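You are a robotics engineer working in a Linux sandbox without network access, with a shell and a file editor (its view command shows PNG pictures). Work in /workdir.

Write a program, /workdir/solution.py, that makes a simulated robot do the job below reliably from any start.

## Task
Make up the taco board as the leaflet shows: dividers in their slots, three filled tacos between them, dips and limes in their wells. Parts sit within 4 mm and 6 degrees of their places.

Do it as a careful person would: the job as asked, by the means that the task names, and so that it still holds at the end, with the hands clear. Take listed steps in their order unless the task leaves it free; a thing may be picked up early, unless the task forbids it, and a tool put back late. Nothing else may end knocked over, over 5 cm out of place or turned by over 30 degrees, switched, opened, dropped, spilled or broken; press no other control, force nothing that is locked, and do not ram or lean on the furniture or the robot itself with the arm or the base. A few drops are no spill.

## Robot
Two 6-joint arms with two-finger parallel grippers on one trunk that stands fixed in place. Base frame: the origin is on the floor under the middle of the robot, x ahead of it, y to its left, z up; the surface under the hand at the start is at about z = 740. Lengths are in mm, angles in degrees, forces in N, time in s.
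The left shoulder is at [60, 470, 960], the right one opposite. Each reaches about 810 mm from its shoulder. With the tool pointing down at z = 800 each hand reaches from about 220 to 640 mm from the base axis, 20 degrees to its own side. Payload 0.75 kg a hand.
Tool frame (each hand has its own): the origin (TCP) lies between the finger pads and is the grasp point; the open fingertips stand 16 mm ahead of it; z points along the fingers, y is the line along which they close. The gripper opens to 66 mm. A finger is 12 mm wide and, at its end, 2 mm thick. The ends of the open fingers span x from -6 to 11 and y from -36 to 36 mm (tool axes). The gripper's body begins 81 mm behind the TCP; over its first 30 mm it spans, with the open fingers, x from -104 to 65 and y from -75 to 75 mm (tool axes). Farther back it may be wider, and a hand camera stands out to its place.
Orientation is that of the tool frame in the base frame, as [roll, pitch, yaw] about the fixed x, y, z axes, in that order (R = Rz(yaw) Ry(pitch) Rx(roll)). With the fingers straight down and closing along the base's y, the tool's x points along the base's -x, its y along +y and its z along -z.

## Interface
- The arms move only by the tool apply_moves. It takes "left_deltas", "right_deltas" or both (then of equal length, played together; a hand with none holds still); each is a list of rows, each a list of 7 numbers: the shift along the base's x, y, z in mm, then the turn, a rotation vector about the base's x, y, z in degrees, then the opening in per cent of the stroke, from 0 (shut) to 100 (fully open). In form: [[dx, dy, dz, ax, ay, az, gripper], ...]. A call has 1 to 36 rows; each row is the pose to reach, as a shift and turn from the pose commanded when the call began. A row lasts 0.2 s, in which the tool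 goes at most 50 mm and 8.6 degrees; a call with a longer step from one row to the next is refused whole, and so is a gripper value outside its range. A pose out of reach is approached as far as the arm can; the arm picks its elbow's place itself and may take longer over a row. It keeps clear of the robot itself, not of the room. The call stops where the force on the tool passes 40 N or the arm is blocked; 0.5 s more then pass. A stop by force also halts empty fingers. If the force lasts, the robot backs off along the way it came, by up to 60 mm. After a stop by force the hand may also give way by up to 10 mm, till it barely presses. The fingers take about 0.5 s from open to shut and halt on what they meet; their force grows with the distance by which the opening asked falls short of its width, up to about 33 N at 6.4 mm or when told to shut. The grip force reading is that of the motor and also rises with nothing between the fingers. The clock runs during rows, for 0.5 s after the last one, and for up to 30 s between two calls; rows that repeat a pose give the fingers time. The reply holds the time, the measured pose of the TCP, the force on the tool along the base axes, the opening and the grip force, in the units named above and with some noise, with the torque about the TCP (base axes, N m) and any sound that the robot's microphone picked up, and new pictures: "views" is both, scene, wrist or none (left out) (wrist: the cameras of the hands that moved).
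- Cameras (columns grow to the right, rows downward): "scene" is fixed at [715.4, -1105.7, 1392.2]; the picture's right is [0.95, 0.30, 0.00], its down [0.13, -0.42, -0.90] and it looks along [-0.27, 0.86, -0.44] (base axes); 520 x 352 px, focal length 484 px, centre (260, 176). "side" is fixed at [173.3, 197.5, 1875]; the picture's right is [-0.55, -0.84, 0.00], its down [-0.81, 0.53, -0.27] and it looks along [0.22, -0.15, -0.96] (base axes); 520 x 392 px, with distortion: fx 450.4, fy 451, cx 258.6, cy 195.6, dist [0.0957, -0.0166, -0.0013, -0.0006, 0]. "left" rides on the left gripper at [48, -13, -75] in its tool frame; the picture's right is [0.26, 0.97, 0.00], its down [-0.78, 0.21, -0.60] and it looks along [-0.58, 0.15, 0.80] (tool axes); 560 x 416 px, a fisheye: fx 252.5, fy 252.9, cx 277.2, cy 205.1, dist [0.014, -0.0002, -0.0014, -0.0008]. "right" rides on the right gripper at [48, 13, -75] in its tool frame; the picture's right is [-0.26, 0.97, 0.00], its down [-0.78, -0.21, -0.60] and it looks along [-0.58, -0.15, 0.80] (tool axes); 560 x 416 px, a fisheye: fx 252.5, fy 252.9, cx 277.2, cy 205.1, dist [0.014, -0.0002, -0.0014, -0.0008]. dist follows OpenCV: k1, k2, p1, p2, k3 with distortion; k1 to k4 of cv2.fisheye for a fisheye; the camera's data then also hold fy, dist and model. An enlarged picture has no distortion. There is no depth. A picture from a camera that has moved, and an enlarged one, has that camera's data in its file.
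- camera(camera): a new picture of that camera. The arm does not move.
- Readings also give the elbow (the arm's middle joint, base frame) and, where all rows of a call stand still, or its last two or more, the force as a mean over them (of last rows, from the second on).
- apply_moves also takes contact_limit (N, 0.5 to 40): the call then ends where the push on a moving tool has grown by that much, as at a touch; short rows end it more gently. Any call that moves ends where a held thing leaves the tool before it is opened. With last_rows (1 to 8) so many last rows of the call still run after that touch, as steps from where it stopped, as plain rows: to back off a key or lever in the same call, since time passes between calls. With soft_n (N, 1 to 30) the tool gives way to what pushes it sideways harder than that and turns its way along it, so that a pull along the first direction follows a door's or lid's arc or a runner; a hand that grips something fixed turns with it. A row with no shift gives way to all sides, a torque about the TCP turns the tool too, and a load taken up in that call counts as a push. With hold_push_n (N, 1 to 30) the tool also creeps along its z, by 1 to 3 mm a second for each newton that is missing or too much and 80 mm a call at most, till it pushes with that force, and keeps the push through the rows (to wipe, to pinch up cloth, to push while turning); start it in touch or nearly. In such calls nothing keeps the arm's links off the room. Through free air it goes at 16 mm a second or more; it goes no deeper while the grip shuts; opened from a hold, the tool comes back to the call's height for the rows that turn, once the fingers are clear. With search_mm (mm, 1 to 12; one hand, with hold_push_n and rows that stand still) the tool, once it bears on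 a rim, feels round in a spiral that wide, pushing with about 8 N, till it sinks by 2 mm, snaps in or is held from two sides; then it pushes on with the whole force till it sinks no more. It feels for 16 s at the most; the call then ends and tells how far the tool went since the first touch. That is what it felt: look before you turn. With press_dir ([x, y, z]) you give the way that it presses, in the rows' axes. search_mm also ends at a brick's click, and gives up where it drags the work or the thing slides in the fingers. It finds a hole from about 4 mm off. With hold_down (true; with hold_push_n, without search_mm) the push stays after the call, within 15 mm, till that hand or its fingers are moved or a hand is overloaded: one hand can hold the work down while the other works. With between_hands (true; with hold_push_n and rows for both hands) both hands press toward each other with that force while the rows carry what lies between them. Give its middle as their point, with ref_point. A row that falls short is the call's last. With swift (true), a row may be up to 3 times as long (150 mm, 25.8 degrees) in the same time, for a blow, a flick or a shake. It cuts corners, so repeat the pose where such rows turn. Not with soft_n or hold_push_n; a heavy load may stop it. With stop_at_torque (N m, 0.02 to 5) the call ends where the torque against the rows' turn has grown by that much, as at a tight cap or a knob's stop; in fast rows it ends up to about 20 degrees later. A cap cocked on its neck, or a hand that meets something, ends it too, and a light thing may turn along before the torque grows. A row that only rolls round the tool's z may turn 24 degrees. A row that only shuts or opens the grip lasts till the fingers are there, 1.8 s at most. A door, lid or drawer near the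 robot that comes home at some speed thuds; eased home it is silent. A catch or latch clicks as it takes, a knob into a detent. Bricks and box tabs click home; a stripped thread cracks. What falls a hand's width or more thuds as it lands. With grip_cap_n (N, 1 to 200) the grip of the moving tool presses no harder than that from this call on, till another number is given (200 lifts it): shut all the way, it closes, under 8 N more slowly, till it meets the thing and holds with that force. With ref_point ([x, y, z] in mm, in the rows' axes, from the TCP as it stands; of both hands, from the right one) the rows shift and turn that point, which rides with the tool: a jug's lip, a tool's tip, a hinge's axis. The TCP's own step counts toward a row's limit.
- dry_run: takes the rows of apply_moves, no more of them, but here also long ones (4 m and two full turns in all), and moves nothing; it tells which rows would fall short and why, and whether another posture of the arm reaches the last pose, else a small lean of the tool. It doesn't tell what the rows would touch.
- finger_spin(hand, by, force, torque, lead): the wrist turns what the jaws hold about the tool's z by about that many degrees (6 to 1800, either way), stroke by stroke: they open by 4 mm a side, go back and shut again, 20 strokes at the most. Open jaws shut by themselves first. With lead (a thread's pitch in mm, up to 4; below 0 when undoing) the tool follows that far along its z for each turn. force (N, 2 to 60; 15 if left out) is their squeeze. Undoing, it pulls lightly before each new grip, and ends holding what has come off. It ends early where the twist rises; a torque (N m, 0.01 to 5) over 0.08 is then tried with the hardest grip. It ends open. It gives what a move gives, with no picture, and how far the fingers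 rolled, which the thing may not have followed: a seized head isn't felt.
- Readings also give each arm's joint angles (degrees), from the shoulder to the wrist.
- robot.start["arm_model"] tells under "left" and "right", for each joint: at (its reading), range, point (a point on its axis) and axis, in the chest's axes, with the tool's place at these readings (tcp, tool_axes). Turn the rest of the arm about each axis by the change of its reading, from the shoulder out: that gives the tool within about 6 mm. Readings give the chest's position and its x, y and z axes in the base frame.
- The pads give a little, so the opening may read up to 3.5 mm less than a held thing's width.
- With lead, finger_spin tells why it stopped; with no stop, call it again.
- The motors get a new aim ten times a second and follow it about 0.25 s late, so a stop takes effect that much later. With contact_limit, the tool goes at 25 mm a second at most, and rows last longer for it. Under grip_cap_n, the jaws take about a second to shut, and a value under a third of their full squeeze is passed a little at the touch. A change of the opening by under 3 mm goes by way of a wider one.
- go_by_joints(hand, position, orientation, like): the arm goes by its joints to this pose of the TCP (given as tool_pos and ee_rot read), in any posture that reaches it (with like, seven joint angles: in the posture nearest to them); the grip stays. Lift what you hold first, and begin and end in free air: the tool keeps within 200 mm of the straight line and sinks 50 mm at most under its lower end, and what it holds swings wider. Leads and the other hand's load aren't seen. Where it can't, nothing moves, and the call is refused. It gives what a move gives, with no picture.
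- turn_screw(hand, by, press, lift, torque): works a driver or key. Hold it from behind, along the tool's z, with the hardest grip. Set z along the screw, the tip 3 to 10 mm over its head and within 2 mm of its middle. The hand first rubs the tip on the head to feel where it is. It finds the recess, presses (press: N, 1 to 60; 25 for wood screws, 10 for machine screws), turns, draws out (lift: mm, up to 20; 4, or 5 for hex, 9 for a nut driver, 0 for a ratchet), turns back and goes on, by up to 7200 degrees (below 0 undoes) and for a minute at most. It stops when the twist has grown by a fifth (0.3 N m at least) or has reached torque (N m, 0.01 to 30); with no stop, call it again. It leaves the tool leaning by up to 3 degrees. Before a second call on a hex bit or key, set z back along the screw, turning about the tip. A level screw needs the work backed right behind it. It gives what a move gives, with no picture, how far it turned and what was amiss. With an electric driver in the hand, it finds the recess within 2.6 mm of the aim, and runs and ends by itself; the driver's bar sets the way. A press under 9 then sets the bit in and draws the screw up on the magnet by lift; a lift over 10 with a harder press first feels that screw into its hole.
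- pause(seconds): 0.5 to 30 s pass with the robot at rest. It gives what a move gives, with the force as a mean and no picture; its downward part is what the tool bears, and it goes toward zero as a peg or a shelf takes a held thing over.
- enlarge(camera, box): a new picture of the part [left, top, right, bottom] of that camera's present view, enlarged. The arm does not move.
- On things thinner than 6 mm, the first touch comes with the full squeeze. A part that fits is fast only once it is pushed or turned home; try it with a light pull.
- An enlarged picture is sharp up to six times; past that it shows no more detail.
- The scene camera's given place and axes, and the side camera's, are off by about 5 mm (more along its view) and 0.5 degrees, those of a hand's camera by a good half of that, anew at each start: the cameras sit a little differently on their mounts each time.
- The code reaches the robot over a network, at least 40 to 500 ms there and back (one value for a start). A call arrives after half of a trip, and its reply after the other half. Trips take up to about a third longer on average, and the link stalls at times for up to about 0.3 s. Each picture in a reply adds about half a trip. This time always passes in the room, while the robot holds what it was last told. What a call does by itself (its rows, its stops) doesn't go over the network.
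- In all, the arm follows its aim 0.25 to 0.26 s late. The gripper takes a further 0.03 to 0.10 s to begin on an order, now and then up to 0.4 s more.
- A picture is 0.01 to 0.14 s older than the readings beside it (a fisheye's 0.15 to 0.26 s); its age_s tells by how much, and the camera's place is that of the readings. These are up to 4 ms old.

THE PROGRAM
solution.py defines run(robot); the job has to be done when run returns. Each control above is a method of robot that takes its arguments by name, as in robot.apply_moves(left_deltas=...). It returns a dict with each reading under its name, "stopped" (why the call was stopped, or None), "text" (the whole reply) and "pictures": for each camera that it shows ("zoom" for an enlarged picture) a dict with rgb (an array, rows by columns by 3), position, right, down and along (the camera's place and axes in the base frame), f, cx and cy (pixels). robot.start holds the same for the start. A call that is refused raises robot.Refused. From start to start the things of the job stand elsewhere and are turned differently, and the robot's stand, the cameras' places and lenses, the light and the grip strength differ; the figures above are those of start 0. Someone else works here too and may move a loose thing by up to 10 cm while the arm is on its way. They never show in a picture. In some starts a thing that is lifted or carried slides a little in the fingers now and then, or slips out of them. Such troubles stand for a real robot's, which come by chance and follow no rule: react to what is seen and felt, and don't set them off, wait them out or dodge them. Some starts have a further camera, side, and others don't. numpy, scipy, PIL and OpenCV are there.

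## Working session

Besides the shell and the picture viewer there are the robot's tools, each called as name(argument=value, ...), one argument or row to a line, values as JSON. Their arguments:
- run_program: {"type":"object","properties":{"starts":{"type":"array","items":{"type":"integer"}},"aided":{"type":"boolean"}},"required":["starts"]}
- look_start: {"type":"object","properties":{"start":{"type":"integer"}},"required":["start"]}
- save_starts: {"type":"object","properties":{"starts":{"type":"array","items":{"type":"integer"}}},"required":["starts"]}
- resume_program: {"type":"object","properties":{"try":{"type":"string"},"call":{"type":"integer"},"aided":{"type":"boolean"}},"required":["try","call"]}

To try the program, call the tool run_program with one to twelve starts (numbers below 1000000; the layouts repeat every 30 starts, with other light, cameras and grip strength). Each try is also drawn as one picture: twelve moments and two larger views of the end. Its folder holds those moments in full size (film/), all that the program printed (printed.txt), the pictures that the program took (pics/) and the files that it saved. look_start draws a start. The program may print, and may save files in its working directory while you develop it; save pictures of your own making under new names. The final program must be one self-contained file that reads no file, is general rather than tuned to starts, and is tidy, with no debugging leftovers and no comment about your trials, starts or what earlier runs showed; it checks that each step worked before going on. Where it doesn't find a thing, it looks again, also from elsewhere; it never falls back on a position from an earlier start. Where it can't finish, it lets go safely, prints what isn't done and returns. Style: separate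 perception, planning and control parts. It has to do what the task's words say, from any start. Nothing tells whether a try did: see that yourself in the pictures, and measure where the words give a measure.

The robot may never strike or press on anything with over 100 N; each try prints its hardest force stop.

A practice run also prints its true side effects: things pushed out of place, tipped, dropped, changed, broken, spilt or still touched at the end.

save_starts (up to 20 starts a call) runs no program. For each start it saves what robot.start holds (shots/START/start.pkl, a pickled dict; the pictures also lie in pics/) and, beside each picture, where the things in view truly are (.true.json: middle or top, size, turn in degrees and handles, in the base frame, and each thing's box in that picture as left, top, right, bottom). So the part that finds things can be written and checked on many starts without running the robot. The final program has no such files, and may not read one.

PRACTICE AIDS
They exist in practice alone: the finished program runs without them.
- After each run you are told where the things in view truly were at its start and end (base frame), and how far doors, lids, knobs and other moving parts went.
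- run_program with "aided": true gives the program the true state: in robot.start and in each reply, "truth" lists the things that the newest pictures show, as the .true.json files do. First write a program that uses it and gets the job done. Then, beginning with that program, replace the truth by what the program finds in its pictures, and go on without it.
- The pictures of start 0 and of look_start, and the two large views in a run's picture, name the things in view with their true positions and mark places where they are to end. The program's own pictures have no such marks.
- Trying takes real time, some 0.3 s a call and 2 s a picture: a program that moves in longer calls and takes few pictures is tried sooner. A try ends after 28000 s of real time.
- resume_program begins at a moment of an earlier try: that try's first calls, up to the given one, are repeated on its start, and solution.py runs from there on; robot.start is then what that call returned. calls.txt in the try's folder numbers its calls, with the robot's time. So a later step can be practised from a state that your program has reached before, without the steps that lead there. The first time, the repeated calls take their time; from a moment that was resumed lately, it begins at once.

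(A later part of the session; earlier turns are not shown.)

```bash
cd /workdir; cat src/g_job.py; cat src/f_hand.py
```

```text
# =============================================================================
# The job
# =============================================================================

class Job:
    """Finds the things, fills the places in the leaflet's order, and mends what goes wrong."""

    MOVES_PER_PLACE, SURVEYS_PER_PLACE, REWORKS_PER_PLACE = 24, 3, 3
    CLOSE_VIEWS = [(0, 60, 1220, 30), (22, 130, 1120, 110), (0, 230, 1090, 20), (-12, 130, 1120, -70), (0, 0, 1120, -110)]
    LOOKS_OVER = [(-10, 70, 1180, -30), (0, 20, 1180, 25), (10, 90, 1200, 90)]
    SURVEY = {"left": [(290, 60, 30), (620, 130, 25), (520, 330, 15), (540, 560, -10), (330, 600, -20), (310, 330, 20)],
              "right": [(290, -80, 30), (500, -150, 25), (720, -230, 15), (520, -400, 5), (320, -400, 10)]}

    def __init__(self, robot):
        self.scene = Scene(leaflet_steps())
        self.arms = [ArmModel(side, robot.start) for side in ("right", "left")]
        self.planner = Planner(self.arms, self.scene)
        self.hands = {arm: Hand(robot, arm, self.scene) for arm in self.arms}
        self.abroad = list(self.arms)
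        self.reworks, self.false_starts = Counter(), 0
        self.survey_angles = itertools.cycle((0, -14, 12))

    def park(self, but=None):
        for arm in list(self.abroad):
            if arm is not but:
                self.hands[arm].travel(shift(330, 470 * arm.sign, 960), look=False)
                self.abroad.remove(arm)

    def use(self, arm):
        """This arm's hand, with the other arm out of its way."""
        self.park(but=arm)
        self.abroad = [arm]
        return self.hands[arm]

    def survey(self):
        aside = next(self.survey_angles)
        return [self.use(arm).travel(vantage(arm, np.array([x, y, TABLE]), aside, spin=spin))
                for arm in self.arms for x, y, spin in self.SURVEY[arm.side]]

    def nearest_arm(self, point):
        return min(self.arms, key=lambda arm: norm(point - arm.shoulder) - 100 * (arm in self.abroad))

    def look_over(self, point):
        arm = self.nearest_arm(point)
        return [self.use(arm).travel(vantage(arm, point, *how)) for how in self.LOOKS_OVER]

    def get_bearings(self):
        """Calibrate the arms on the board and find the things; False if the board can't be made out."""
        for _ in range(3):
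            views = self.survey()
            for guess in likely_poses(BOARD, views, 1):
                close = [self.use(arm).travel(vantage(arm, origin(guess) + [0, 0, BOARD_TOP], *how))
                         for arm in self.arms[::-1] for how in self.CLOSE_VIEWS]
                board = calibrate(self.arms, close)
                if board is not None:
                    note("calibrated", origin(board), heading(board))  #DEV
                    for view in views + close:
                        view.refresh()
                    self.scene.set_board(board)
                    self.scene.take_stock(views + close, 0.6)
                    if self.scene.unaccounted():
                        self.scene.recover(self.survey(), 0.55, fallen=True)
                    return True
        return False

    def seek(self, point, last_view, fallen):
        """Look for a lost part over where it was last, then all over the table, and see what it has hit."""
        views = [last_view] + self.look_over(np.append(point[:2], TABLE))
        self.scene.forget_moved(point, views)
        self.scene.recover(views, 0.66, fallen)
        if self.scene.unaccounted():
            self.take_stock()
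        if any(norm(part.middle[:2] - point[:2]) < 120 for part in self.scene.placed.values()):
            self.review()

    def take_stock(self):
        views = self.survey()
        self.scene.take_stock(views, 0.9)
        self.scene.recover(views, 0.62, fallen=True)

    def advance(self, move, place):
        """Make one move toward filling a place; after a setback, find out how things stand."""
        hand, part, start, scene = self.use(move.arm), move.part, move.part.pose, self.scene
        false_starts, self.false_starts = self.false_starts, 0
        note_move(move)  #DEV
        try:
            hand.perform(move, place)
        except Setback as setback:
            print(f"Looking again: {setback}.")
            if isinstance(setback, BoardAstray):
                scene.find_board(self.look_over(scene.board.middle))
            if isinstance(setback, Shifted):
                self.false_starts = false_starts + 1
                if self.false_starts % 3 == 0 and part in scene.loose:
                    scene.loose.remove(part)
            harmless = self.false_starts == 1
            if not harmless:
                part.failures.append(start @ move.grasp)
            if part not in scene.loose:
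                way = origin(part.pose) - origin(start)
                self.seek(origin(part.pose) - unit(way) * min(norm(way) / 2, 60), hand.view,
                          fallen=not harmless or part.kind in TOPPLED or tilt(start) > 5)

    def fill(self, place):
        """Work on a place till a part sits in it, or an earlier one has to be set right first.

        Each near miss widens the play a little, toward what the task allows.
        """
        scene, surveys = self.scene, 0
        play = 3.3 if place.sunk else 2.4 if place.kind in FILLINGS else 3.0 if scene.layers(place) else 2.2
        for _ in range(self.MOVES_PER_PLACE):
            save_state(self)  #DEV
            move = self.planner.next_move(place)
            try:
                if move:
                    self.advance(move, place)
                elif surveys < self.SURVEYS_PER_PLACE:
                    print(f"Looking again: no {place.kind.name} is in sight and in reach.")
                    surveys, play = surveys + 1, LAST_PLAY
                    self.take_stock()
                else:
                    return
            except Setback as setback:
                print(f"Starting over: {setback}.")
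            if place not in scene.due() or not scene.shell_sits(place, 5.0) and self.may_rework(scene.shell_at(place)):
                return
            for part in scene.loose:
                if part.kind is place.kind and norm(scene.error(part, place)[:2]) < 15: note("  RESULT", part.kind.name, scene.error(part, place), *[scene.error(layer, own) for own, layer in scene.layers(place).items()])  #DEV
                if scene.sits(part, place, play) and (play == LAST_PLAY or scene.layers_sit(place, max(play, 3.1))):
                    scene.accept(part, place)
                    return
                if scene.sits(part, place, 20):
                    play = min(play + 0.3, LAST_PLAY)

    def may_rework(self, place):
        return self.reworks[place] < self.REWORKS_PER_PLACE

    def rework(self, place):
        print(f"Looking again: a {place.kind.name} is no longer in its place.")
        self.reworks[place] += 1
        self.scene.reopen(place)

    def make_up(self):
        """Fill the open places step by step; False if a step can't be completed."""
        scene, failed = self.scene, []
        while due := scene.due():
            place = next((place for place in due if place not in failed), None)
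            if place is None:
                return False
            self.fill(place)
            if not scene.shell_sits(place, 3.1) and self.may_rework(scene.shell_at(place)):
                self.rework(scene.shell_at(place))
            elif place in scene.due():
                failed.append(place)
        return True

    def review(self):
        """Look over the board, and closely at any part that seems amiss; False if one is."""
        scene = self.scene
        views = self.look_over(scene.board.middle)
        for place, part in list(scene.placed.items()):
            if part.kind in (MEAT, CHEESE):
                continue
            if not any(scene.confirm(place, view) for view in best_views(views, part.kind, part.pose, scene.things(part), 2)):
                arm = self.nearest_arm(part.middle)
                close = self.use(arm).travel(vantage(arm, part.middle, 0, 20, 1110))
                if not scene.confirm(place, close) and self.may_rework(place):
                    self.rework(place)
            note("  REVIEW", part.kind.name, scene.error(part, place))  #DEV
        return len(scene.placed) == len(scene.places)

    def run(self):
        try:
            if self.get_bearings():
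                while self.make_up() and not self.review():
                    pass
        except (Setback, ArithmeticError, LookupError, ValueError, StopIteration) as trouble:
            print(f"Giving up: {trouble}.")
            import traceback; note(traceback.format_exc())  #DEV
        with suppress(Setback):
            self.park()
        scene = self.scene
        undone = [place.kind.name for place in scene.places
                  if place not in scene.placed or not scene.sits(scene.placed[place], place, TOLERANCE)]
        print("Not in place: " + ", ".join(undone) + "." if undone else "The taco board is made up.")


def run(robot):
    Job(robot).run()


class Hand:
    """The skills of one arm, guided by its camera."""

    HOPS = [(0, 0), (0, 0), (0, 1), (0, -1), (1.3, 0), (-1.3, 0), (2.5, 0.5), (-2.5, -0.5)]
    ROLL_BACK = 3.0  # a filling dropped from leaning fingers lands nearer to the wrist, by this times the lean's sine

    def __init__(self, robot, arm, scene):
        self.arm, self.drive, self.scene = arm, Drive(robot, arm), scene
        self.view = None
        self.load = self.hold = None

    def go(self, *legs, openings=None, look=False, free=True):
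        drive = self.drive
        drive.follow(*legs, openings=openings, look=look, free=free)
        if drive.picture:
            self.view = View(self.arm, drive.joints, drive.opening, drive.picture)
        if self.load:
            kind, self.load.pose = self.load.kind, drive.pose @ inv(self.hold)
            if drive.lost_hold or drive.opening < 0.4 * GRIPS[kind].width:
                self.let_go(drive.opening + RELEASE_GAP)
                raise Setback(f"the {kind.name} slipped out of the fingers")
        if free and (drive.stopped or norm(origin(drive.pose) - origin(legs[-1][-1])) > 25):
            drive.follow(straight(drive.pose, raised(self.arm, drive.pose, 25.0)))
            raise Setback(f"the {self.arm.side} arm was held up on its way")

    def travel(self, pose, look=True):
        self.go(route(self.arm, self.drive.pose, pose, hand_points(STROKE), self.scene.things(), 45.0),
                openings=[STROKE], look=look)
        return self.view

    def check(self, part, setback=Setback):
        """See that a loose part stands where it is thought to; if it doesn't, it counts as lost."""
        if not self.scene.locate(part, self.view):
            self.scene.loose.remove(part)
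            raise setback(f"the {part.kind.name} is not where it was expected")

    def approach(self, move):
        """Bring the fingers just above the part, looking twice on the way; returns the pose to go down to."""
        part, drive, scene, height = move.part, self.drive, self.scene, origin(move.part.pose)[Z]

        def room():
            pose = at_height(part.pose, height) @ move.grasp
            return hand_room(self.arm, pose[None], hand_points(move.opening), scene.things(part))[0]

        def sighted(leeway):
            expected = part.pose
            self.check(part, Shifted)
            if abs(step_between(expected, part.pose)).max() > 6 or room() < needed:
                raise Shifted(f"the {part.kind.name} stands otherwise than expected")
            part.pose = scene.as_seen(part, self.view, leeway)
            return part.pose @ move.grasp

        needed = min(room() - 2, 1.0)
        rise = shift(z=part.kind.shape.size[Z] - origin(move.grasp)[Z] + 9 + abs(move.grasp[Z, :2]) @ [11, 30])
        scene.track_around(part, self.travel(hover(part.pose @ move.grasp)))
        try:
            aim = sighted(10.0)
            needed = min(room() - 2, needed)
            drive.set_fingers(move.opening, 10.0)
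            self.go(straight(drive.pose, rise @ aim), look=move.manner != "drag")
            if move.manner != "drag":
                aim = sighted(3.5)
        finally:
            part.pose = at_height(part.pose, height)
        drive.settle(rise @ aim, 1.5)
        return aim

    def squeeze(self, grip, askew):
        """Shut the fingers; if they stall, as on the table or on a part that is askew, ease them and shut them again."""
        drive = self.drive
        drive.set_fingers(0.0, grip.force)
        if drive.opening > grip.width + 2.5:
            note("  stalled", drive.opening)  #DEV
            drive.set_fingers(drive.opening + 5)
            self.go(straight(drive.pose, shift(z=1.0 if askew else 2.5) @ drive.pose), free=False)
            drive.set_fingers(0.0, grip.force)

    def pick(self, move):
        part, drive, grip = move.part, self.drive, GRIPS[move.part.kind]
        aim, askew = self.approach(move), not np.allclose(move.grasp, move.hold)
        self.go(straight(drive.pose, aim), free=False)
        note("  at grasp", origin(drive.pose) - origin(aim), step_between(aim, drive.pose)[3:])  #DEV
        below_top = part.kind.shape.size[Z] - origin(move.grasp)[Z]
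        if origin(drive.pose)[Z] < origin(aim)[Z] + max(4.5, 0.68 * below_top * (part.kind in FILLINGS)):
            self.squeeze(grip, askew)
            short = origin(inv(aim) @ drive.pose)
            note("  gripped", drive.opening, short)  #DEV
            felt = next((kind for kind in (ON_SIDE[MEAT], MEAT) if abs(drive.opening - kind.shape.size[Y]) < 2.5), None)
            if felt and part.kind in (ON_SIDE[MEAT], MEAT) and part.kind is not felt:
                part.kind = felt
            elif grip.width - 7 < drive.opening < (move.opening if askew else grip.width + 4):
                self.scene.loose.remove(part)
                self.load, self.hold = part, move.hold @ shift(short[X], 0, short[Z])
                drive.expect_load(0.4)
                return
        self.let_go(move.opening)
        self.check(part)
        raise Setback(f"the fingers missed the {part.kind.name}")

    def slide(self, aim, motion, push, play):
        """Press down at the aim and slide; as the soft arm trails, each pull aims a little farther than the last."""
        drive = self.drive
        self.go(straight(drive.pose, aim), free=False)
        note("  touch", origin(drive.pose) - origin(aim), "way", origin(motion @ drive.pose) - origin(drive.pose), heading(motion))  #DEV
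        drive.expect_load(-push)
        self.go(straight(drive.pose, at_height(drive.pose, min(origin(drive.pose)[Z], origin(aim)[Z] + 2) - 0.5)), free=False)
        end, lead = motion @ drive.pose, 0.0
        along = unit((origin(end) - origin(drive.pose))[:2])
        for _ in range(6):
            self.go(straight(drive.pose, at_height(shift(*lead * along) @ end, origin(drive.pose)[Z]), 6.0), free=False)
            short = (origin(end) - origin(drive.pose))[:2] @ along
            note("  dragged", origin(drive.pose) - origin(end), origin(drive.pose)[Z] - origin(aim)[Z])  #DEV
            if drive.stopped or short < play:
                return
            lead += 0.5 * short

    def drag(self, move):
        """Slide a part that is hard to grasp to a better spot, or tip it over."""
        part, aim = move.part, self.approach(move)
        motion = shift(*(Thing(part.kind, move.goal).middle - part.middle)[:2])
        self.slide(aim, motion, 2.0 if part.kind.shape is SLICE else 3.5, 5.0)
        part.kind, part.pose = part.kind.righted if part.kind in ON_SIDE.values() else part.kind, move.goal
        self.let_go(move.opening)

    def nudge(self, move, place):
        """Slide a filling to its place within the shell."""
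        part, scene = move.part, self.scene
        aim = self.approach(move)
        scene.track_place(place, self.view)
        scene.track_layers(place, self.view)
        motion = nudge_goal(part, place, scene)[0] @ inv(part.pose)
        self.slide(aim, motion, 2.0, 0.6)
        way = origin(motion @ part.pose) - origin(part.pose)
        for layer in scene.layers(place).values():
            layer.pose = shift(*GOES_ALONG[layer.kind] * way) @ layer.pose
        part.pose = motion @ part.pose
        self.let_go(move.opening)

    def shove(self, move, place):
        """Lift a shell just off the board, with all that is in it, and set it down at the goal."""
        part, drive, scene = move.part, self.drive, self.scene
        on_board = inv(scene.board.pose) @ move.goal
        contents = [(layer, inv(part.pose) @ layer.pose) for layer in scene.contents(part)]
        self.pick(move)
        scene.track_board(self.view, [part])
        goal = scene.board.pose @ on_board
        aim = shift(z=2.0) @ goal @ self.hold
        self.go(straight(drive.pose, aim, 6.0), free=False)
        drive.settle(aim, 0.7)
        self.release(goal, 8.0)
        self.check(part)
        for layer, within in contents:
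            layer.pose = part.pose @ within

    def carry(self, goal):
        """Bring the load to a little above the goal, and see how it lies in the fingers."""
        drive, things = self.drive, self.scene.things()
        points = np.vstack([hand_points(drive.opening), apply(inv(self.hold), self.load.kind.shape.points[::3])])
        overs = shift(z=np.arange(12, 90, 3)) @ goal @ self.hold
        over = overs[np.argmax(np.minimum(clearance(overs, points, things), 13))]
        lifted = shift(z=26) @ drive.pose
        self.go(straight(drive.pose, lifted), route(self.arm, lifted, over, points, things, 38.0), look=True)
        note("  carried", origin(drive.pose) - origin(over), drive.opening)  #DEV

    def check_hold(self):
        seen = self.scene.locate_held(self.load, self.view)
        self.hold = inv(self.load.pose) @ self.view.hand
        return seen

    def take_aim(self, place, spin):
        """From the latest view, the hand's pose at which to let go of the load at its place."""
        scene, kind = self.scene, self.load.kind
        if not self.check_hold():
            raise Setback(f"the {kind.name} has slid in the fingers")
        if not scene.track_place(place, self.view, [self.load]):
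            raise BoardAstray("the board is not where it was")
        aim = scene.goal(place) @ spin @ self.hold
        if kind in FILLINGS:
            aim = shift(*-self.ROLL_BACK * aim[:2, Z]) @ aim
        rise = release_rise(kind, aim[None], scene.things())[0]
        if np.isinf(rise) or self.arm.slack(shift(z=rise) @ aim) < -1.5:
            raise Setback(f"the {kind.name} can't be placed as it is held")
        return shift(z=rise if place.sunk else max(rise, 2.0)) @ aim

    def sink(self, aim):
        """Push the load down into its hole; if it stays up on the rim, rub it round a little."""
        drive, low = self.drive, shift(z=-2.0) @ aim
        self.go(straight(drive.pose, low), free=False)
        note("  down", origin(drive.pose) - origin(aim), step_between(aim, drive.pose)[3:])  #DEV
        if origin(drive.pose)[Z] > origin(aim)[Z] + 2.5:
            loop = circle(2.0, 8) * ([7.0, 3.0] if self.load.kind is DIVIDER else 6.0)
            x, y = self.scene.board.pose[:2, :2] @ np.vstack([loop / 2, loop, [[0, 0]]]).T
            self.go(shift(x, y) @ low, free=False)
            note("  rubbed", origin(drive.pose) - origin(aim), step_between(aim, drive.pose)[3:])  #DEV

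    def lower(self, place, spin):
        """Bring the load down to its place; if it stands on its hole's rim, lift it and try again."""
        drive, gap = self.drive, shift(z=WELL_DEPTH + 4.5 if place.sunk else 0.0)
        aim = self.take_aim(place, spin)
        for hop in self.HOPS:
            near = shift(z=2.0 * (place.kind is SHELL)) @ gap @ aim
            high = shift(z=max(origin(drive.pose)[Z] - origin(near)[Z] - 5, 0)) @ near
            self.go(straight(drive.pose, high), straight(high, near), look=True)
            aim = shift(*self.scene.board.pose[:2, :2] @ hop) @ self.take_aim(place, spin)
            drive.settle(gap @ aim, 0.8)
            note("  above", origin(drive.pose) - origin(gap @ aim), step_between(aim, drive.pose)[3:], "drop", origin(aim @ inv(self.hold))[Z] - origin(self.scene.goal(place))[Z])  #DEV
            if place.sunk:
                self.sink(aim)
            if origin(drive.pose)[Z] < origin(aim)[Z] + (3.0 if place.sunk else 5.0):
                return
        raise Setback(f"the {self.load.kind.name} does not go down into its place")

    def put_in(self, place, spin):
        self.carry(self.scene.goal(place) @ spin)
        self.lower(place, spin)
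        self.release(self.scene.goal(place) @ spin, RELEASE_GAP if place.kind in FILLINGS else 8.0)

    def set_down(self, goal):
        """Stand the load on a free spot; a toppled part that has had its quarter turn counts as righted."""
        part = self.load
        self.carry(goal)
        self.check_hold()
        self.go(straight(self.drive.pose, shift(*origin(goal) - origin(part.pose)) @ self.drive.pose), free=False)
        if part.kind in TURNABLE and tilt(goal) > 80:
            change = inv(part.kind.tipped(-goal[Z, X]))
            part.kind, part.pose, goal = part.kind.righted, part.pose @ change, goal @ change
        self.release(level(part.pose, origin(goal)[Z]), 10.0)

    def release(self, pose, gap):
        part, self.load.pose = self.load, pose
        self.scene.loose.append(part)
        self.let_go(max(self.drive.opening, GRIPS[part.kind].width) + gap)

    def let_go(self, opening):
        """Open the fingers that far, draw them out upward, and look."""
        drive, self.load = self.drive, None
        before = drive.pose  #DEV
        if opening != drive.grip:
            drive.set_fingers(opening)
        note("  opened", drive.opening, origin(drive.pose) - origin(before))  #DEV
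        drive.expect_load(0.0)
        up, end = shift(z=26) @ drive.pose, hover(drive.pose)
        self.go(straight(drive.pose, up), straight(up, end, 20.0), end[None], openings=[opening, opening, STROKE], look=True)

    def unload(self, goal):
        """Stand down whatever the fingers still hold, come what may."""
        for _ in range(3):
            if self.load:
                with suppress(Setback):
                    self.set_down(goal)
        if self.load:
            self.release(grounded(self.load.pose, self.scene.things()), 10.0)

    def perform(self, move, place):
        """Carry out a move and see where the part has ended; the fingers are empty afterward in any case."""
        part, scene, source = move.part, self.scene, move.part.pose
        try:
            if move.manner == "drag":
                self.nudge(move, place) if move.final else self.drag(move)
            elif move.manner == "shove":
                self.shove(move, place)
            else:
                spin = inv(scene.goal(place)) @ move.goal
                self.pick(move)
                self.put_in(place, spin) if move.final else self.set_down(move.goal)
        finally:
            self.unload(source)
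        if move.final:
            scene.track_place(place, self.view)
            if place.sunk:
                scene.check_seat(part, self.view)
        self.check(part)
        if move.final:
            scene.track_layers(place, self.view)
```

```bash
cd /workdir; ls runs/035_*384 | head; for s in 384 359 335; do grep REVIEW runs/035_*$s/log.txt | cut -c1-100 | tail -22; echo; done; cat tmp/mv.sh tmp/lg.sh
```

```text
calls.txt
film
film.png
log.txt
pics
printed.txt
solution.py
views.pkl
[286 1169s]   REVIEW divider [ 0.7  0.3 -0.1  0.1]
[286 1169s]   REVIEW divider [-0.6 -1.1  0.3  0.1]
[286 1169s]   REVIEW divider [-0.9  0.   0.1  0.8]
[287 1175s]   REVIEW divider [ 0.7  0.2 -0.3 -0.4]
[287 1175s]   REVIEW shell [-0.1 -1.2  0.2 -0.2]
[287 1175s]   REVIEW shell [-0.6  0.8  0.   0.1]
[287 1175s]   REVIEW shell [ 0.8  0.1 -0.8  1.4]



#!/bin/bash
# compact list of moves and events
for d in runs/$1; do echo "== $d"; grep -E '\] move |PRINT|!!|DROPPED|end;' $d/log.txt | sed -E 's/^\[([0-9]+) [0-9]+s\] +/\1 /; s/move (.*) (l)eft /\1 L /; s/move (.*) (r)ight /\1 R /; s/ carry-final ([0-9]+).*/ F\1/; s/ carry ([0-9]+).*/ c\1/; s/ (drag|shove)(-f)?(inal)? ([0-9]+).*/ \1\2\4/; s/PRINT (Looking again: )?//; s/the (.*) slipped out of the fingers./SLIP/; s/^[0-9]+ DROPPED.*\ ([0-9]+)\.?[0-9]* *\]/z\1/; s/stands otherwise than expected./SHIFTED/; s/is not where it was expected./LOST/; s/is in sight and in reach.//; s/ the / /' | cut -c1-${W:-70} | tr '\n' '|'; echo; done
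#!/bin/bash
awk -F'[][ ]' -v a=$2 -v b=$3 '$2>=a && $2<=b' runs/$1/log.txt | grep -v "${X:-found}" | sed -e 's/  */ /g; s/\[ /[/g; s/^\[\([0-9]*\) [0-9]*s\]/\1/; s/-0\. /0 /g; s/0\. /0 /g' | cut -c1-${W:-130}
```

```bash
cd /workdir; X='settle\|tray' W=150 tmp/lg.sh '035_*359' 278 292; echo ------; X='settle\|tray' W=150 tmp/lg.sh '035_*335' 394 408; echo -----; X='settle\|tray' W=150 tmp/lg.sh '035_*384' 404 424 | head -40
```

```text
278 #207 locate avocado slice [-1. 1.8 0.2 0 0 0 ] 0.63 0.92 1.0
278 gauged [0.3 0 3.1] 0.71
280 #208 locate avocado slice [-0.5 0.6 -0.1 0 0 -0.2] 0.59 0.95 1.0
280 gauged [0 0 -0.9] 0.6
281 at grasp [-1.4 1.5 0.8] [-0.1 0.2 0.1]
282 gripped 20.3 [-0.6 0.6 -0.8]
283 !! heard: thud / stopped in row 1 (right hand): the held thing left the tool; the commanded pose is now the measured one
284 opened 14.2 [0.1 0.1 0 ]
285 PRINT Looking again: the avocado slice slipped out of the fingers.
289 fallen avocado slice [384.5 -380.5 757.4] 20.91 0.35 0.93 flat 0.0
289 fallen avocado slice [384.7 -397.3 759.1] 19.5 0.65 0.88 flat 0.75
289 fallen avocado slice [379.7 -395.8 769.1] 23.05 0.48 0.71 flat 0.85
289 fallen avocado slice [397.2 -372.3 745.2] 37.84 0.48 0.88 flat 0.75
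289 fallen avocado slice [398.6 -393.9 757.2] 35.31 0.45 0.9 flat 0.88
289 fallen avocado slice [303.8 -226.5 768.8] 14.1 0.33 0.41 flat 0.63
289 fallen avocado slice on its side [386.4 -385.6 756.4] 37.37 0.32 0.83 flat 0.1
289 fallen avocado slice on its side [383.9 -386.4 758.1] 48.4 0.4 0.84 flat 0.26
289 found avocado slice [407.4 -395.4 740 ] 68.5 0.0 0.81
289 move avocado slice right drag 6.2 8.0 [407.4 -395.4 740 ] [407.3 -435.4 740 ] [-90 0 -8.] [0 -12.3 13.1]
290 #209 near lime [-0.3 0 0.5 0 0 0 ] 0.65 0.8 1.0
290 #210 locate avocado slice [-3.5 9.3 0 0 0 -1.9] 0.12 0.12 0.23
290 PRINT Looking again: the avocado slice is not where it was expected.
------
394 carried [0.8 -0.1 2.4] 20.6
394 #270 held-slid avocado slice [-5.2 0.3 3.7 0 -1.2 -0.1] 0.59 0.72 0.72
394 #271 board board [-1.1 -0.3 0.9 0 0 0.2] 0.68 -0.18 0.16
394 #272 locate shell [0.9 -0.1 -0.7 0 0 0.2] 0.68 0.48 0.47
395 #273 held avocado slice [-0.2 -0.1 0.1 0 0 -0.1] 0.52 0.69 0.7
395 #274 board board [-0.7 0.2 0.9 0 0 0.1] 0.61 -0.25 0.08
395 #275 locate shell [-0.3 -0.6 -1.5 0 0 -0.6] 0.6 0.52 0.44
395 above [0.5 0.5 0 ] [0 0.1 0.1] drop 14.88
396 opened 28.5 [-1.2 0.8 -5.8]
397 #276 board board [0.7 -1. 0.7 0 -0.1 0.1] 0.75 0.15 0.24
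397 #277 locate shell [-0.6 0.8 -0.8 0 0 0.5] 0.64 0.46 0.95
397 #278 locate avocado slice [1.2 0.1 0.2 0 0 1. ] 0.56 0.71 1.0
397 #279 layer meat [-0.3 -2. 0 0 0 -3. ] 0.36 0.1 0.52
397 #280 layer cheese [0.5 0.2 0 0 0 0 ] 0.51 0.13 0.65
397 RESULT avocado slice [0.4 1. 0.1 0.7] [-0.8 -1.8 0.3 -2.8] [1.3 0.5 -0.2 1.7]
398 move tomato slice right drag 0.9 8.0 [301.1 -305.8 740 ] [266.4 -285.8 740 ] [135. 0 8.] [4.5 -4.5 13.1]
399 #282 locate tomato slice [1. 3.1 0 0 0 0.2] 0.24 0.57 1.0
399 gauged [2.5 -2. -6.6] 0.25
403 touch [0.1 0.7 2.4] way [-40.3 22.9 0 ] 0.0
405 !! heard: thud
405 dragged [-0.4 0.1 -0.4] 1.8
405 opened 8.3 [0 0 0.]
406 #283 locate tomato slice [-3.2 -10.2 0 0 0 0 ] 0.26 -0.0 1.0
406 PRINT Looking again: the tomato slice is not where it was expected.
-----
405 above [1.1 -0.5 -0.6] [-0.1 0 0 ] drop 0.0
406 down [1.4 4.2 5.7] [0.4 -0.9 -0.1]
407 rubbed [0.3 0 -0.8] [0.1 -0.1 0 ]
408 opened 53.6 [0.3 0.8 0.8]
409 #292 board board [-0.2 -0.2 0.5 0 -0.1 -0.1] 0.45 0.5 0.42
409 seat 0.6 [10.9 9.4 5.8 9.8 8.6 12.1 19. ]
409 #293 locate lime [-0.4 1.5 -0.8 0 0 0 ] 0.6 0.96 0.89
409 RESULT lime [-1.5 -0.6 0.3 0 ]
409 PRINT Looking again: no salsa dip is in sight and in reach.
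421 found cream dip [419.8 -387.6 740 ] 0.0 0.0 1.04
421 found salsa dip [577.4 -284.5 744. ] -0.0 0.0 0.96
421 PRINT Looking again: no salsa dip is in sight and in reach.
```

```bash
cd /workdir; cat src/e_planning.py
```

```text
# =============================================================================
# Planning
# =============================================================================

@dataclass
class Grip:
    """How a kind is held: its width, the height of the point pinched, and how far the tips go past that."""

    width: float
    height: float
    depth: float
    offsets: tuple
    force: float


GRIPS = {
    DIVIDER: Grip(18.0, 29.0, 7.0, (0, -11, 11, -22, 22), 28.0),
    SHELL: Grip(51.0, 56.0, 10.0, (0,), 6.0),
    MEAT: Grip(25.0, 11.0, 6.0, (0, -16, 16, -32, 32), 10.0),
    CHEESE: Grip(24.0, 7.0, 3.0, (0, -14, 14, -28, 28), 8.0),
    TOMATO: Grip(25.0, 7.0, 3.0, (0,), 3.5),
    AVOCADO: Grip(25.0, 7.0, 3.0, (0,), 3.5),
    LIME: Grip(46.0, 25.0, 8.0, (0,), 6.0),
    CREAM: Grip(54.0, 25.0, 7.0, (0,), 14.0),
    SALSA: Grip(54.0, 25.0, 7.0, (0,), 14.0),
    UPENDED_DIVIDER: Grip(18.0, 45.0, 7.0, (0, -8, 8), 28.0),
    LYING_DIVIDER: Grip(44.0, 10.0, 5.0, (0, -11, 11, -22, 22), 28.0),
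    UPENDED_MEAT: Grip(25.0, 66.0, 5.0, (-3, 3), 10.0),
    UPTURNED_LIME: Grip(46.0, 7.0, 3.0, (0,), 6.0),
}
GRIPS |= {ON_SIDE[kind]: replace(GRIPS[kind], width=22.0 if kind is MEAT else 12.0, height=18.0) for kind in FILLINGS}
GOES_ALONG = {MEAT: 0.4, CHEESE: 0.9, TOMATO: 1.0, AVOCADO: 1.0}  # the share of a filling's slide that the other layers make
RELEASE_GAP = 3.5
LEANS = (0, 8, 16, 24, 30, 36, 41, 46, 50, 54, -8, -16, -24, -32, -40)
RECKLESS = 24.0  # the cost beyond which a move risks more harm than good
PRESS_LEANS = (0, 8, 16, 24, 30, 36, 40, 43, -8, -16, -24, -32, -40)  # leaning farther, a fingertip that presses down touches with its slippery flank


def finger_points():
    """Points on one finger, from its inner face outward."""
    depth, along, out = grid([0, 4, 8, 12, 17, 23, 30, 38, 47, 58, 70], [-1, 0, 1], [0, 1]).T
    return np.column_stack([along * np.minimum(6 + 0.36 * depth, 27.5),
                            np.where(out, np.minimum(2.5 + 0.42 * depth, 29), 0.085 * depth), depth])


FINGER = finger_points()
HAND_BODY = np.vstack([
    grid([-22, 24], [-76, -57, -38, 38, 57, 76], [90]), grid([-22, 24], [-76, 76], [120]),  # rail
    grid([-52], [-24, 0, 24], [86]), grid([-65], [-24, 0, 24], [98]),  # camera
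    grid([45, 80, 115], [-25, 0, 25], [114]), grid([128], [-25, 25], [140]),  # bracket
    grid([-40, 40], [-40, 40], [165, 205, 250]),  # wrist
])


def hand_points(opening, shut=STROKE):
    """Points on the hand, and on the way that its fingertips take as they close to that width."""
    tips = [FINGER[FINGER[:, Z] == 0] + [0, width / 2, 0] for width in np.arange(shut, opening - 3, 8)]
    finger = np.vstack([FINGER + [0, opening / 2, 0]] + tips)
    return np.vstack([finger, finger * [1, -1, 1], HAND_BODY])


def clearance(poses, points, things, floor=TABLE):
    """For each pose, the room that the points leave above or beside the things; less for points far out."""
    placed = apply(poses, points).reshape(-1, 3)
    gaps = np.minimum(placed[:, Z] - floor, 30.0)
    for thing in things:
        shape, local = thing.kind.shape, apply(inv(thing.pose), placed)
        near = np.flatnonzero(((local > shape.corners.min(0) - 30) & (local < shape.corners.max(0) + 30)).all(1))
        for planes in shape.covers:
            gaps[near] = np.minimum(gaps[near], (local[near] @ planes[:, :3].T + planes[:, 3]).max(1, initial=-99))
    return (gaps.reshape(-1, len(points)) - np.clip(0.06 * (points[:, Z] - 30), 0, 6)).min(1)


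def hand_room(arm, poses, points, things):
    """The hand's clearance as it truly stands, and from the robot's body as the robot reckons it from its orders."""
    joints = arm.joints_for(poses)
    orders = arm.forward(joints - arm.sag(joints))
    return np.minimum(clearance(poses, points, things), clearance(orders, points, ROBOT_BODY, floor=0.0) - 7)


def raised(arm, poses, rise):
    """The hand's poses lifted, and drawn toward the shoulder where the arm would fall short."""
    wrist = origin(poses) + HAND_LENGTH * poses[..., :3, Z] - arm.shoulder
    reach, radius = np.maximum(norm(wrist, axis=-1), 596.0), norm(wrist[..., :2], axis=-1)
    pull = np.minimum(np.sqrt(reach ** 2 - (wrist[..., Z] + rise) ** 2) / radius, 1) - 1
    return shift(wrist[..., X] * pull, wrist[..., Y] * pull, rise) @ poses


def hover(poses):
    """Where the hand waits to see what it is to grasp, or has just let go."""
    return shift(z=34.0) @ poses @ shift(z=32.0)


def strain(arm, poses, rise=34.0):
    """A cost for nearing the arm's limits on the way down to each pose."""
    slack = np.minimum(arm.slack(poses), arm.slack(shift(z=rise) @ poses))
    return np.where(slack > 0, np.exp(-slack / 6) + (arm.joints_for(poses)[..., 5] / 200) ** 2, np.inf)


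def misgiving(part, poses):
    """A cost for coming to a part much as the hand did when it failed."""
    return sum(3 * np.exp(-(step_between(failure, poses) ** 2).sum(1) / 18 ** 2) for failure in part.failures)


@cache
def grasps(kind, askew=False):
    """The hand's poses in a part's frame as it comes and once it has squared the part, the widths to span, and costs."""
    grip, height = GRIPS[kind], kind.shape.size[Z]
    twists, rolls, lifts = (0,), (0,), (0, 5) if kind is MEAT else (0,)
    if askew:
        twists += (-18, 18, -35, 35, -48, 48) if kind.period else ()
        rolls += (-8, 8, -16, 16) + ((-25, 25) if kind.upright is DIVIDER else ())
        lifts = (3, 8) if kind is MEAT else lifts
    offset, flip, twist, roll, lift, lean = grid(grip.offsets, kind.flips, twists, rolls, lifts, LEANS).T
    pinch = shift(offset, 0, grip.height + lift + 2.5 * np.sin(np.radians(abs(lean))) + 0.12 * abs(roll)) @ turn(Z, flip)
    tips = turn(Y, -lean) @ shift(z=-grip.depth)
    hands, spans = pinch @ turn(Z, twist) @ turn(X, roll) @ tips, np.full(len(lean), grip.width)
    costs = (((lean - 5) / 32) ** 2 + (offset / 22) ** 2 + (twist / (12 if kind.shape is SLICE else 22)) ** 2
             + (roll / 8) ** 2 + (lift / 5) ** 2)
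    if askew and kind.period:
        x, y, z = np.moveaxis(apply(inv(hands), prism(kind.shape.points[::3, :2], height - 1, height - 6)), -1, 0)
        between = (z > 0) & (abs(x) < 6 + 0.36 * z)
        low, high = np.where(between, y, 0).min(1), np.where(between, y, 0).max(1)
        hands, spans = hands @ shift(y=(low + high) / 2), np.maximum(2 * np.ceil((high - low) / 2), grip.width)
    usable = (spans <= STROKE - 5) & (spans * np.cos(np.radians(twist)) > grip.width - 1)
    return hands[usable], (pinch @ tips)[usable], spans[usable], costs[usable]


def symmetries(kind):
    return turn(Z, np.arange(0, 360, kind.period or 15))


def pick_costs(arm, part, hands, spans, others):
    """For hand poses in the part's frame: the cost of picking it up so, and the opening to come with."""
    poses = part.pose @ hands
    base = strain(arm, poses) + misgiving(part, poses)
    costs, openings = np.full(len(poses), np.inf), np.zeros(len(poses))
    for width, gap in itertools.product(np.unique(spans), (7.0, 4.5, 2.5)):
        index, opening = np.flatnonzero(np.isfinite(base) & (spans == width)), min(width + 2 * gap, STROKE)
        room = np.minimum(hand_room(arm, poses[index], hand_points(opening, width), others),
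                          hand_room(arm, hover(poses[index]), hand_points(STROKE), others) - 3)
        cost = base[index] + np.where(room > -3, 0.4 * np.maximum(3.5 - room, 0) ** 2, np.inf) + 40 / (opening - width) ** 2
        openings[index] = np.where(cost < costs[index], opening, openings[index])
        costs[index] = np.minimum(cost, costs[index])
    return costs, openings


def release_rise(kind, poses, others):
    """How far above each pose the fingers must stay, as they do not fit down into a shell."""
    rises, points = np.zeros(len(poses)), hand_points(GRIPS[kind].width + RELEASE_GAP)
    most, room = (56.0, 1.8) if kind in FILLINGS else (4.0, 0.8)
    for step in most / 2 ** np.arange(1, 7):
        rises += step * (clearance(shift(z=rises + step) @ poses, points, others) < room)
    return np.where(rises < 0.98 * most, rises, np.inf)


def place_costs(arm, kind, poses, others):
    costs = strain(arm, poses, 65.0 if kind in FILLINGS else 45.0)
    index = np.flatnonzero(np.isfinite(costs))
    rises = release_rise(kind, poses[index], others)
    room = clearance(shift(z=np.minimum(rises, 99)) @ poses[index], HAND_BODY, others)
    costs[index] += rises / 20 + (np.maximum(10 - room, 0) / 6) ** 2
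    return costs


@dataclass
class Move:
    """The hand's pose in a part's frame to take it and to hold it, and where the part is to stand.

    The manner is to carry the part, to drag it under the fingertips, or to shove it a little by its sides.
    A final move ends in the part's place.
    """

    cost: float
    arm: ArmModel
    part: Thing
    grasp: np.ndarray
    hold: np.ndarray
    opening: float
    goal: np.ndarray
    final: bool
    manner: str = "carry"


def cheapest(moves):
    return min(moves, key=lambda move: move.cost)


class Options:
    """For each of a set of grasps, the cheapest way for one arm to pick a part up with it."""

    def __init__(self, arm, part, others, askew=False):
        self.arm, self.part = arm, part
        self.hands, self.holds, spans, own_costs = grasps(part.kind, askew)
        turns = symmetries(part.kind)
        costs, openings = (values.reshape(len(turns), -1) for values in pick_costs(
            arm, part, (turns[:, None] @ self.hands).reshape(-1, 4, 4), np.tile(spans, len(turns)), others))
        self.costs, self.turns = costs.min(0) + own_costs, turns[costs.argmin(0)]
        self.openings = np.choose(costs.argmin(0), openings)

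    def move(self, further_costs, goals, final):
        best = np.argmin(self.costs + further_costs)
        spin = self.turns[best]
        return Move((self.costs + further_costs)[best], self.arm, self.part, spin @ self.hands[best],
                    spin @ self.holds[best], self.openings[best], goals[best] @ inv(spin), final)


def tipping_ways(hands):
    """For each grasp, the way of a quarter turn that leaves the hand leaning about as far the other way, or 0."""
    leans = -np.degrees(np.arcsin(hands[:, X, Z]))
    return (leans > 44) * 1 - (leans < -34)


def endings(arm, kind, goal, others):
    """For each plain grasp, the cost of setting the part in its place, or of righting it, and the turn in which to."""
    hands = grasps(kind)[0]
    if kind in TOPPLED:
        return np.where((tipping_ways(hands) == 0) & (kind in TURNABLE), np.inf, 5.0), np.broadcast_to(goal, hands.shape)
    goals = goal @ symmetries(kind)
    costs = place_costs(arm, kind, (goals[:, None] @ hands).reshape(-1, 4, 4), others).reshape(len(goals), -1)
    return costs.min(0), goals[costs.argmin(0)]


def resting_spots(kind, things, bare):
    """Poses on the board, the trays and the bare table where a part can stand for a while, well clear of all else."""
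    turns = turn(Z, np.arange(0, kind.period or 1, 30))
    body = np.vstack([kind.shape.points[::4], [0, 0, 0]]) * [1, 1, 0] + [0, 0, 16]
    body = np.vstack([body, body * [0.5, 0.5, 1]])

    def every_way(points):
        return (shift(*points.T)[:, None] @ turns).reshape(-1, 4, 4)

    def clear(poses, obstacles):
        return poses[clearance(poses, body, [Thing(thing.kind, shift(z=40) @ thing.pose) for thing in obstacles]) > 12]

    spots = [] if kind.upright is DIVIDER else [clear(every_way(bare), things)]
    for floor in (thing for thing in things if thing.kind in FLOORS):
        half = floor.kind.shape.size[:2] / 2
        pitch, margin = (12, 3) if floor.kind is BOARD else (24, 16)
        local = every_way(grid(*[np.arange(-limit, limit, pitch) for limit in half], [FLOORS[floor.kind]]))
        foot = apply(local, prism(kind.shape.footprint, 0))[..., :2]
        fits = (abs(foot) < half - margin).all((1, 2))
        if floor.kind is BOARD:
            core = (foot + foot.mean(1, keepdims=True)) / 2
            for hole in HOLES:
                fits &= ~(abs(core - hole.mean(0)) < np.ptp(hole, axis=0) / 2 + 3).all(2).any(1)
        spots.append(clear(floor.pose @ local[fits], [thing for thing in things if thing.kind not in FLOORS]))
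    return np.vstack(spots)


def relays(part, finishes, spots, others, askew):
    """Moves to resting spots from which an arm can take the part on to its place, rather not at the table's edge."""
    kind, turns = part.kind, symmetries(part.kind)
    hands, *_, own_costs = grasps(kind)

    def reach_costs(arm, poses, costs):
        few = np.argsort(costs)[:12]
        return (strain(arm, spots[:, None, None] @ turns[:, None] @ poses[few]) + costs[few]).min((1, 2))

    starts = [Options(arm, part, others, askew) for arm in finishes]
    risks = 1.5 * np.exp((origin(spots)[:, X].min(initial=np.inf) - origin(spots)[:, X]) / 40)
    bounds = (risks + np.min([reach_costs(start.arm, start.holds, start.costs) for start in starts], 0)
              + np.min([reach_costs(arm, hands, own_costs + costs) for arm, (costs, _) in finishes.items()], 0))
    moves = []
    for index in np.argsort(bounds)[:60]:
        if bounds[index] + 0.8 >= min((move.cost for move in moves), default=np.inf):
            break
        resting = Thing(kind, spots[index])
        onward = risks[index] + min(Options(arm, resting, others).move(*finishes[arm], True).cost for arm in finishes)
        for start in starts:
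            few = np.argsort(start.costs)[:12]
            costs = np.full((len(turns), len(start.holds)), np.inf)
            costs[:, few] = pick_costs(start.arm, resting, (turns[:, None] @ start.holds[few]).reshape(-1, 4, 4),
                                       GRIPS[kind].width, others)[0].reshape(len(turns), -1)
            moves.append(start.move(costs.min(0) + onward, resting.pose @ turns[costs.argmin(0)], False))
    return moves


def rightings(part, finishes, spots, others):
    """Moves that give a toppled part a quarter turn about the closing line and stand it on a resting spot."""
    kind, righted = part.kind, part.kind.righted
    spots = (spots[:, None] @ symmetries(righted)).reshape(-1, 4, 4)
    for arm in finishes:
        start = Options(arm, part, others)
        ways = tipping_ways(start.holds)
        for grasp in [index for index in np.argsort(start.costs) if ways[index] and np.isfinite(start.costs[index])][:4]:
            goals = spots @ kind.tipped(ways[grasp])
            costs = press_costs(arm, goals @ start.holds[grasp], STROKE, others, 5.0 if kind is UPENDED_MEAT else 10.0)
            for index in np.argsort(costs)[:60:10]:
                resting = Thing(righted, spots[index])
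                onward = min(Options(other, resting, others).move(*finishes[other], True).cost for other in finishes)
                further = np.where(np.arange(len(ways)) == grasp, 2 * costs[index] + min(onward, 20) / 3, np.inf)
                yield start.move(further, [goals[index]] * len(ways), False)


def presses(kind, levers=(0,), asides=(0, -6, 6), twists=range(0, 360, 15)):
    """The hand's poses in a part's frame with the fingertips on its top, and their costs."""
    twist, lean, aside, lever = grid(twists, PRESS_LEANS, asides, levers).T
    hands = (shift(lever, aside, kind.shape.size[Z] + 1.2 * (kind is MEAT)) @ turn(Z, twist) @ turn(Y, -lean)
             @ shift(6 * np.sign(lean) + lean / 20))
    return hands, (lean / 45) ** 2 + (lean > 40) * 0.5 + abs(aside) / 5 + abs(lever - levers[0]) / 25


def press_costs(arm, poses, opening, others, room=3.0):
    """The cost of touching down at each pose, where the hand would like to have that much room."""
    costs = strain(arm, poses, 4 * room) / 2
    index = np.flatnonzero(np.isfinite(costs))
    costs[index] += 9 * np.maximum(1 - hand_room(arm, poses[index], hand_points(opening), others) / room, 0) ** 2
    return costs


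def slides_to(arm, part, goals, others, hands, costs, opening=0.0, final=False):
    """For each goal, the best of these presses to slide a part there under the fingertips."""
    costs = costs + misgiving(part, part.pose @ hands) + press_costs(arm, part.pose @ hands, opening, others)
    few = np.argsort(costs)[:120]
    for goal in goals:
        halfway = nudged(part.pose, step_between(part.pose, goal) / 2)
        totals = costs[few] + sum(press_costs(arm, pose @ hands[few], opening, others) for pose in (halfway, goal))
        hand = hands[few[totals.argmin()]]
        yield Move(totals.min(), arm, part, hand, hand, opening, goal, final, "drag")


def nudge_goal(part, place, scene):
    """Where to drag a filling so that it and the layers that go along with it share the error, and where to press it.

    A filling that lies askew is swung about one end instead.
    """
    x, y, _, yaw = scene.error(part, place)
    if abs(yaw) > 4.0:
        end = np.copysign(part.kind.shape.size[X] / 2, -y * yaw) * np.sign(part.pose[:3, X] @ scene.board.pose[:3, X])
        return part.pose @ shift(end) @ turn(Z, -np.clip(0.6 * yaw, -5, 5)) @ shift(-end), -0.6 * end
    layers = scene.layers(place)
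    errors = np.array([[x, y]] + [scene.error(layer, own)[:2] for own, layer in layers.items()])
    shares = np.array([[1.0]] + [[GOES_ALONG[layer.kind]] for layer in layers.values()])
    ways = grid(*[np.arange(-20, 20.1, 0.5)] * 2)
    way = ways[np.argmin((norm(errors + shares * ways[:, None], axis=2) ** 4).sum(1) + 0.3 * norm(ways, axis=1))]
    return shift(*scene.board.pose[:2, :2] @ way) @ part.pose, 0.0


def slides(part, bearings, others):
    """Poses to which a part can slide in a line, farthest first; straight away from the robot, it may push fillings."""
    waist = part.kind.shape.points[::3] * [1, 1, 0] + [0, 0, 6]
    for bearing in bearings:
        poses = shift(*np.outer(turn(Z, bearing)[:2, X], np.arange(0, 391 if bearing else 61, 10))) @ part.pose
        room = clearance(poses, waist, [thing for thing in others
                                        if thing.kind is not BEAM and (bearing or thing.kind not in FILLINGS)])
        x, y, _ = origin(poses).T
        free = (room >= min(room[0] - 1, 5)) & (x > min(x[0] - 3, 260)) & (abs(y) < max(abs(y[0]) + 10, 500))
        yield from poses[np.minimum.accumulate(free)][:1:-3]


def drags(arms, part, others):
    """Drags after which a part can be picked up better than now, at once or after one more away from the robot."""
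    def pick_cost(pose):
        return min(Options(arm, Thing(part.kind, pose), others, True).costs.min() for arm in arms)

    nearest = min((thing for thing in others if thing.kind in FLOORS), key=lambda thing: norm(thing.middle - part.middle))
    ends = list(slides(part, np.append(np.arange(0, 360, 30), heading(nearest.pose) + np.arange(0, 360, 90)), others))
    ways = presses(part.kind, part.kind.shape.size[X] * np.array([0] if part.kind.shape is SLICE else [0, -0.33, 0.33, -0.41, 0.41]))
    moves, present = [], pick_cost(part.pose)
    for move in map(cheapest, zip(*[slides_to(arm, part, ends, others, *ways, opening=8.0) for arm in arms])):
        if move.cost < 9 + np.sum(misgiving(part, (part.pose @ move.grasp)[None])):
            end = move.goal
            onward = min(pick_cost(end), pick_cost(next(slides(Thing(part.kind, end), [0], others), end)) + 3)
            if onward < present - 1.5:
                moves.append(replace(move, cost=move.cost + onward + norm(origin(end) - origin(part.pose)) / 80))
    return moves


def topples(arms, part, others):
    """Drags by one upper edge of a filling that has fallen on its side, to lay it flat."""
    for arm, side in itertools.product(arms, (-1, 1)):
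        hands, costs = presses(part.kind, asides=[0.2 * part.kind.shape.size[Y] * side], twists=(0, 180))
        move = next(slides_to(arm, part, [part.pose @ shift(y=22 * side)], others, hands, costs))
        flat = grounded(move.goal, others)
        room = clearance(flat[None], part.kind.righted.shape.points, others)[0]
        yield replace(move, cost=move.cost + min(max(-room, 0), 12), goal=flat)


def shove(arm, shell, place, scene):
    """The move that shifts a shell by its sides, so that it and its fillings share what error is left."""
    offsets = np.array([origin(part.pose) - origin(shell.pose) for part in [shell, *scene.layers(place).values()]])
    x, y, _ = origin(scene.goal(place)) - (offsets.min(0) + offsets.max(0)) / 2
    goal = shift(x, y, origin(shell.pose)[Z]) @ turn(Z, heading(shell.pose) - scene.error(shell, place)[3])
    options = Options(arm, shell, scene.things(shell))
    return replace(options.move(0.0, options.turns, True), goal=goal, manner="shove")


class Planner:
    """Chooses the next move toward filling a place."""

    def __init__(self, arms, scene):
        self.arms, self.scene = arms, scene

    def next_move(self, place):
        """Set right or clear away what lies on the place, or else fetch a part; None if no move is found."""
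        scene = self.scene
        ghost = Thing(place.kind, scene.goal(place))
        for part in sorted(scene.loose, key=lambda part: -part.top):
            if not place.sunk and scene.sits(part, place, 20):
                return self._set_right(part, place)
            if overlap(part, ghost) > 0:
                own = next(other for other in [place] + scene.places
                           if other.kind is part.kind.upright and other not in scene.placed)
                return self._fetch([part], own, [] if own is place else [ghost])
        parts = [part for part in scene.loose if part.kind.upright is place.kind]
        return (self._fetch([part for part in parts if part.kind in TOPPLED], place, [])
                or self._fetch([part for part in parts if part.kind not in TOPPLED], place, []))

    def _set_right(self, part, place):
        """The best move for a shell or filling that is nearly in its place."""
        scene = self.scene
        if part.kind is SHELL:
            best = cheapest(shove(arm, part, place, scene) for arm in self.arms)
        else:
            goal, lever = nudge_goal(part, place, scene)
            best = cheapest(next(slides_to(arm, part, [goal], scene.things(part), *presses(part.kind, [lever]), final=True))
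                            for arm in self.arms)
        return best if best.cost < 2 * RECKLESS else None

    def _finishes(self, kind, place, others):
        return {arm: endings(arm, kind, self.scene.goal(place), others) for arm in self.arms}

    def _moves(self, stage, part, place, others):
        kind, bare = part.kind, self.scene.bare
        if kind not in GRIPS:
            return []
        if stage == "drag":
            return drags(self.arms, part, others) if kind in (*FILLINGS, LYING_DIVIDER) else []
        if stage != "direct":
            return relays(part, self._finishes(kind, place, others), resting_spots(kind, others, bare), others, stage == "askew")
        if kind in TURNABLE:
            return rightings(part, self._finishes(kind.righted, place, others), resting_spots(kind.righted, others, bare), others)
        if kind in TOPPLED:
            return topples(self.arms, part, others)
        return [Options(arm, part, others).move(*finish, True) for arm, finish in self._finishes(kind, place, others).items()]

    def _fetch(self, parts, place, kept_clear):
        """The best move that brings one of the parts nearer to the place, and into it unless another is to be kept clear."""
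        def effort(move):
            return move.cost + (0.0 if move.final else 2.5 if move.manner == "carry" else 6.0)

        moves, stages = [], [("direct", 7.0), ("relay", 10.0), ("askew", 11.0), ("drag", 11.0)]
        for stage, enough in stages[1:] if kept_clear else stages:
            for part in parts:
                moves += self._moves(stage, part, place, self.scene.things(part) + kept_clear)
            best = min(moves, key=effort, default=None)
            if best and effort(best) < enough:
                return best
        return min((move for move in moves if move.cost < RECKLESS), key=effort, default=None)


def eased(length, speed):
    """Fractions of a way, one for each row, that start and end gently."""
    rows = int(np.ceil(max(2, 1.7 * length / speed, 1.8 * length ** (1 / 3))))
    time = np.arange(1, rows + 1) / rows
    return time ** 3 * (10 - 15 * time + 6 * time ** 2)


def straight(start, end, speed=14.0):
    step = step_between(start, end)
    return np.array([nudged(start, part * step) for part in eased(max(norm(step[:3]), 4 * norm(step[3:])), speed)])


def swing(arm, stations, speed):
    """A path by the joints from the first pose to the last that passes near those between."""
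    def way(joints):
        steps = step_between(arm.hand(joints[:-1]), arm.hand(joints[1:]))
        return np.append(0, np.cumsum(np.maximum(norm(steps[:, :3], axis=1), 5.6 * norm(steps[:, 3:], axis=1)) + 1e-6))

    def along(lengths):
        return np.column_stack([np.interp(lengths, marks, column) for column in dense.T])

    corners = arm.joints_for(np.array(stations))
    dense = np.vstack([np.linspace(a, b, 8) for a, b in zip(corners, corners[1:])])
    marks = way(dense)
    lengths = eased(marks[-1], speed) * marks[-1]
    blend = np.minimum(np.minimum(lengths, marks[-1] - lengths), 25.0)
    return arm.hand((along(lengths - blend) + along(lengths) + along(lengths + blend)) / 3)


def route(arm, start, end, points, things, speed):
    """The lowest path on which the points that ride with the hand keep clear of the things."""
    heights = np.array([origin(start)[Z], origin(end)[Z]])
    needed = min(14.0, clearance(np.array([start, end]), points, things).min() - 1.5)
    paths = []
    for rise in (0, 15, 30, 45, 60, 80, 100, 130, 170, 220):
        lifts = np.maximum(heights.min() + rise - heights, 0)
        stations = [start, raised(arm, start, lifts[0]), raised(arm, end, lifts[1]), end]
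        paths.append((clearance(swing(arm, stations, 15.0), points, things).min(), -rise, stations))
        if paths[-1][0] >= needed:
            break
    return swing(arm, max(paths)[2], speed)


def vantage(arm, target, aside=0.0, back=0.0, height=1220.0, spin=20.0):
    """A pose within the robot's width that points the fingers at the target, with the wrist that high, aside and back."""
    offset = target[:2] - arm.shoulder[:2]
    bearing = np.degrees(np.arctan2(offset[1], offset[0])) + aside * arm.sign
    radius = np.clip(norm(offset) - back, 200.0, np.sqrt(585.0 ** 2 - (height - arm.shoulder[Z]) ** 2))
    wrist = origin(shift(*arm.shoulder[:2], height) @ turn(Z, bearing) @ shift(radius))
    up = unit(wrist - target)
    left = unit(np.cross(up, turn(Z, bearing)[:3, X]))
    pose = shift(*wrist)
    pose[:3, :3] = np.transpose([np.cross(left, up), left, up])
    pose = pose @ turn(Z, spin * arm.sign) @ shift(z=-HAND_LENGTH)
    juts_out = (arm.sign * apply(pose, hand_points(STROKE))[:, Y]).max() > BEAM.shape.size[Y] / 2
    return vantage(arm, target, aside - 4, back, height, spin) if juts_out and aside > -60 else pose
```

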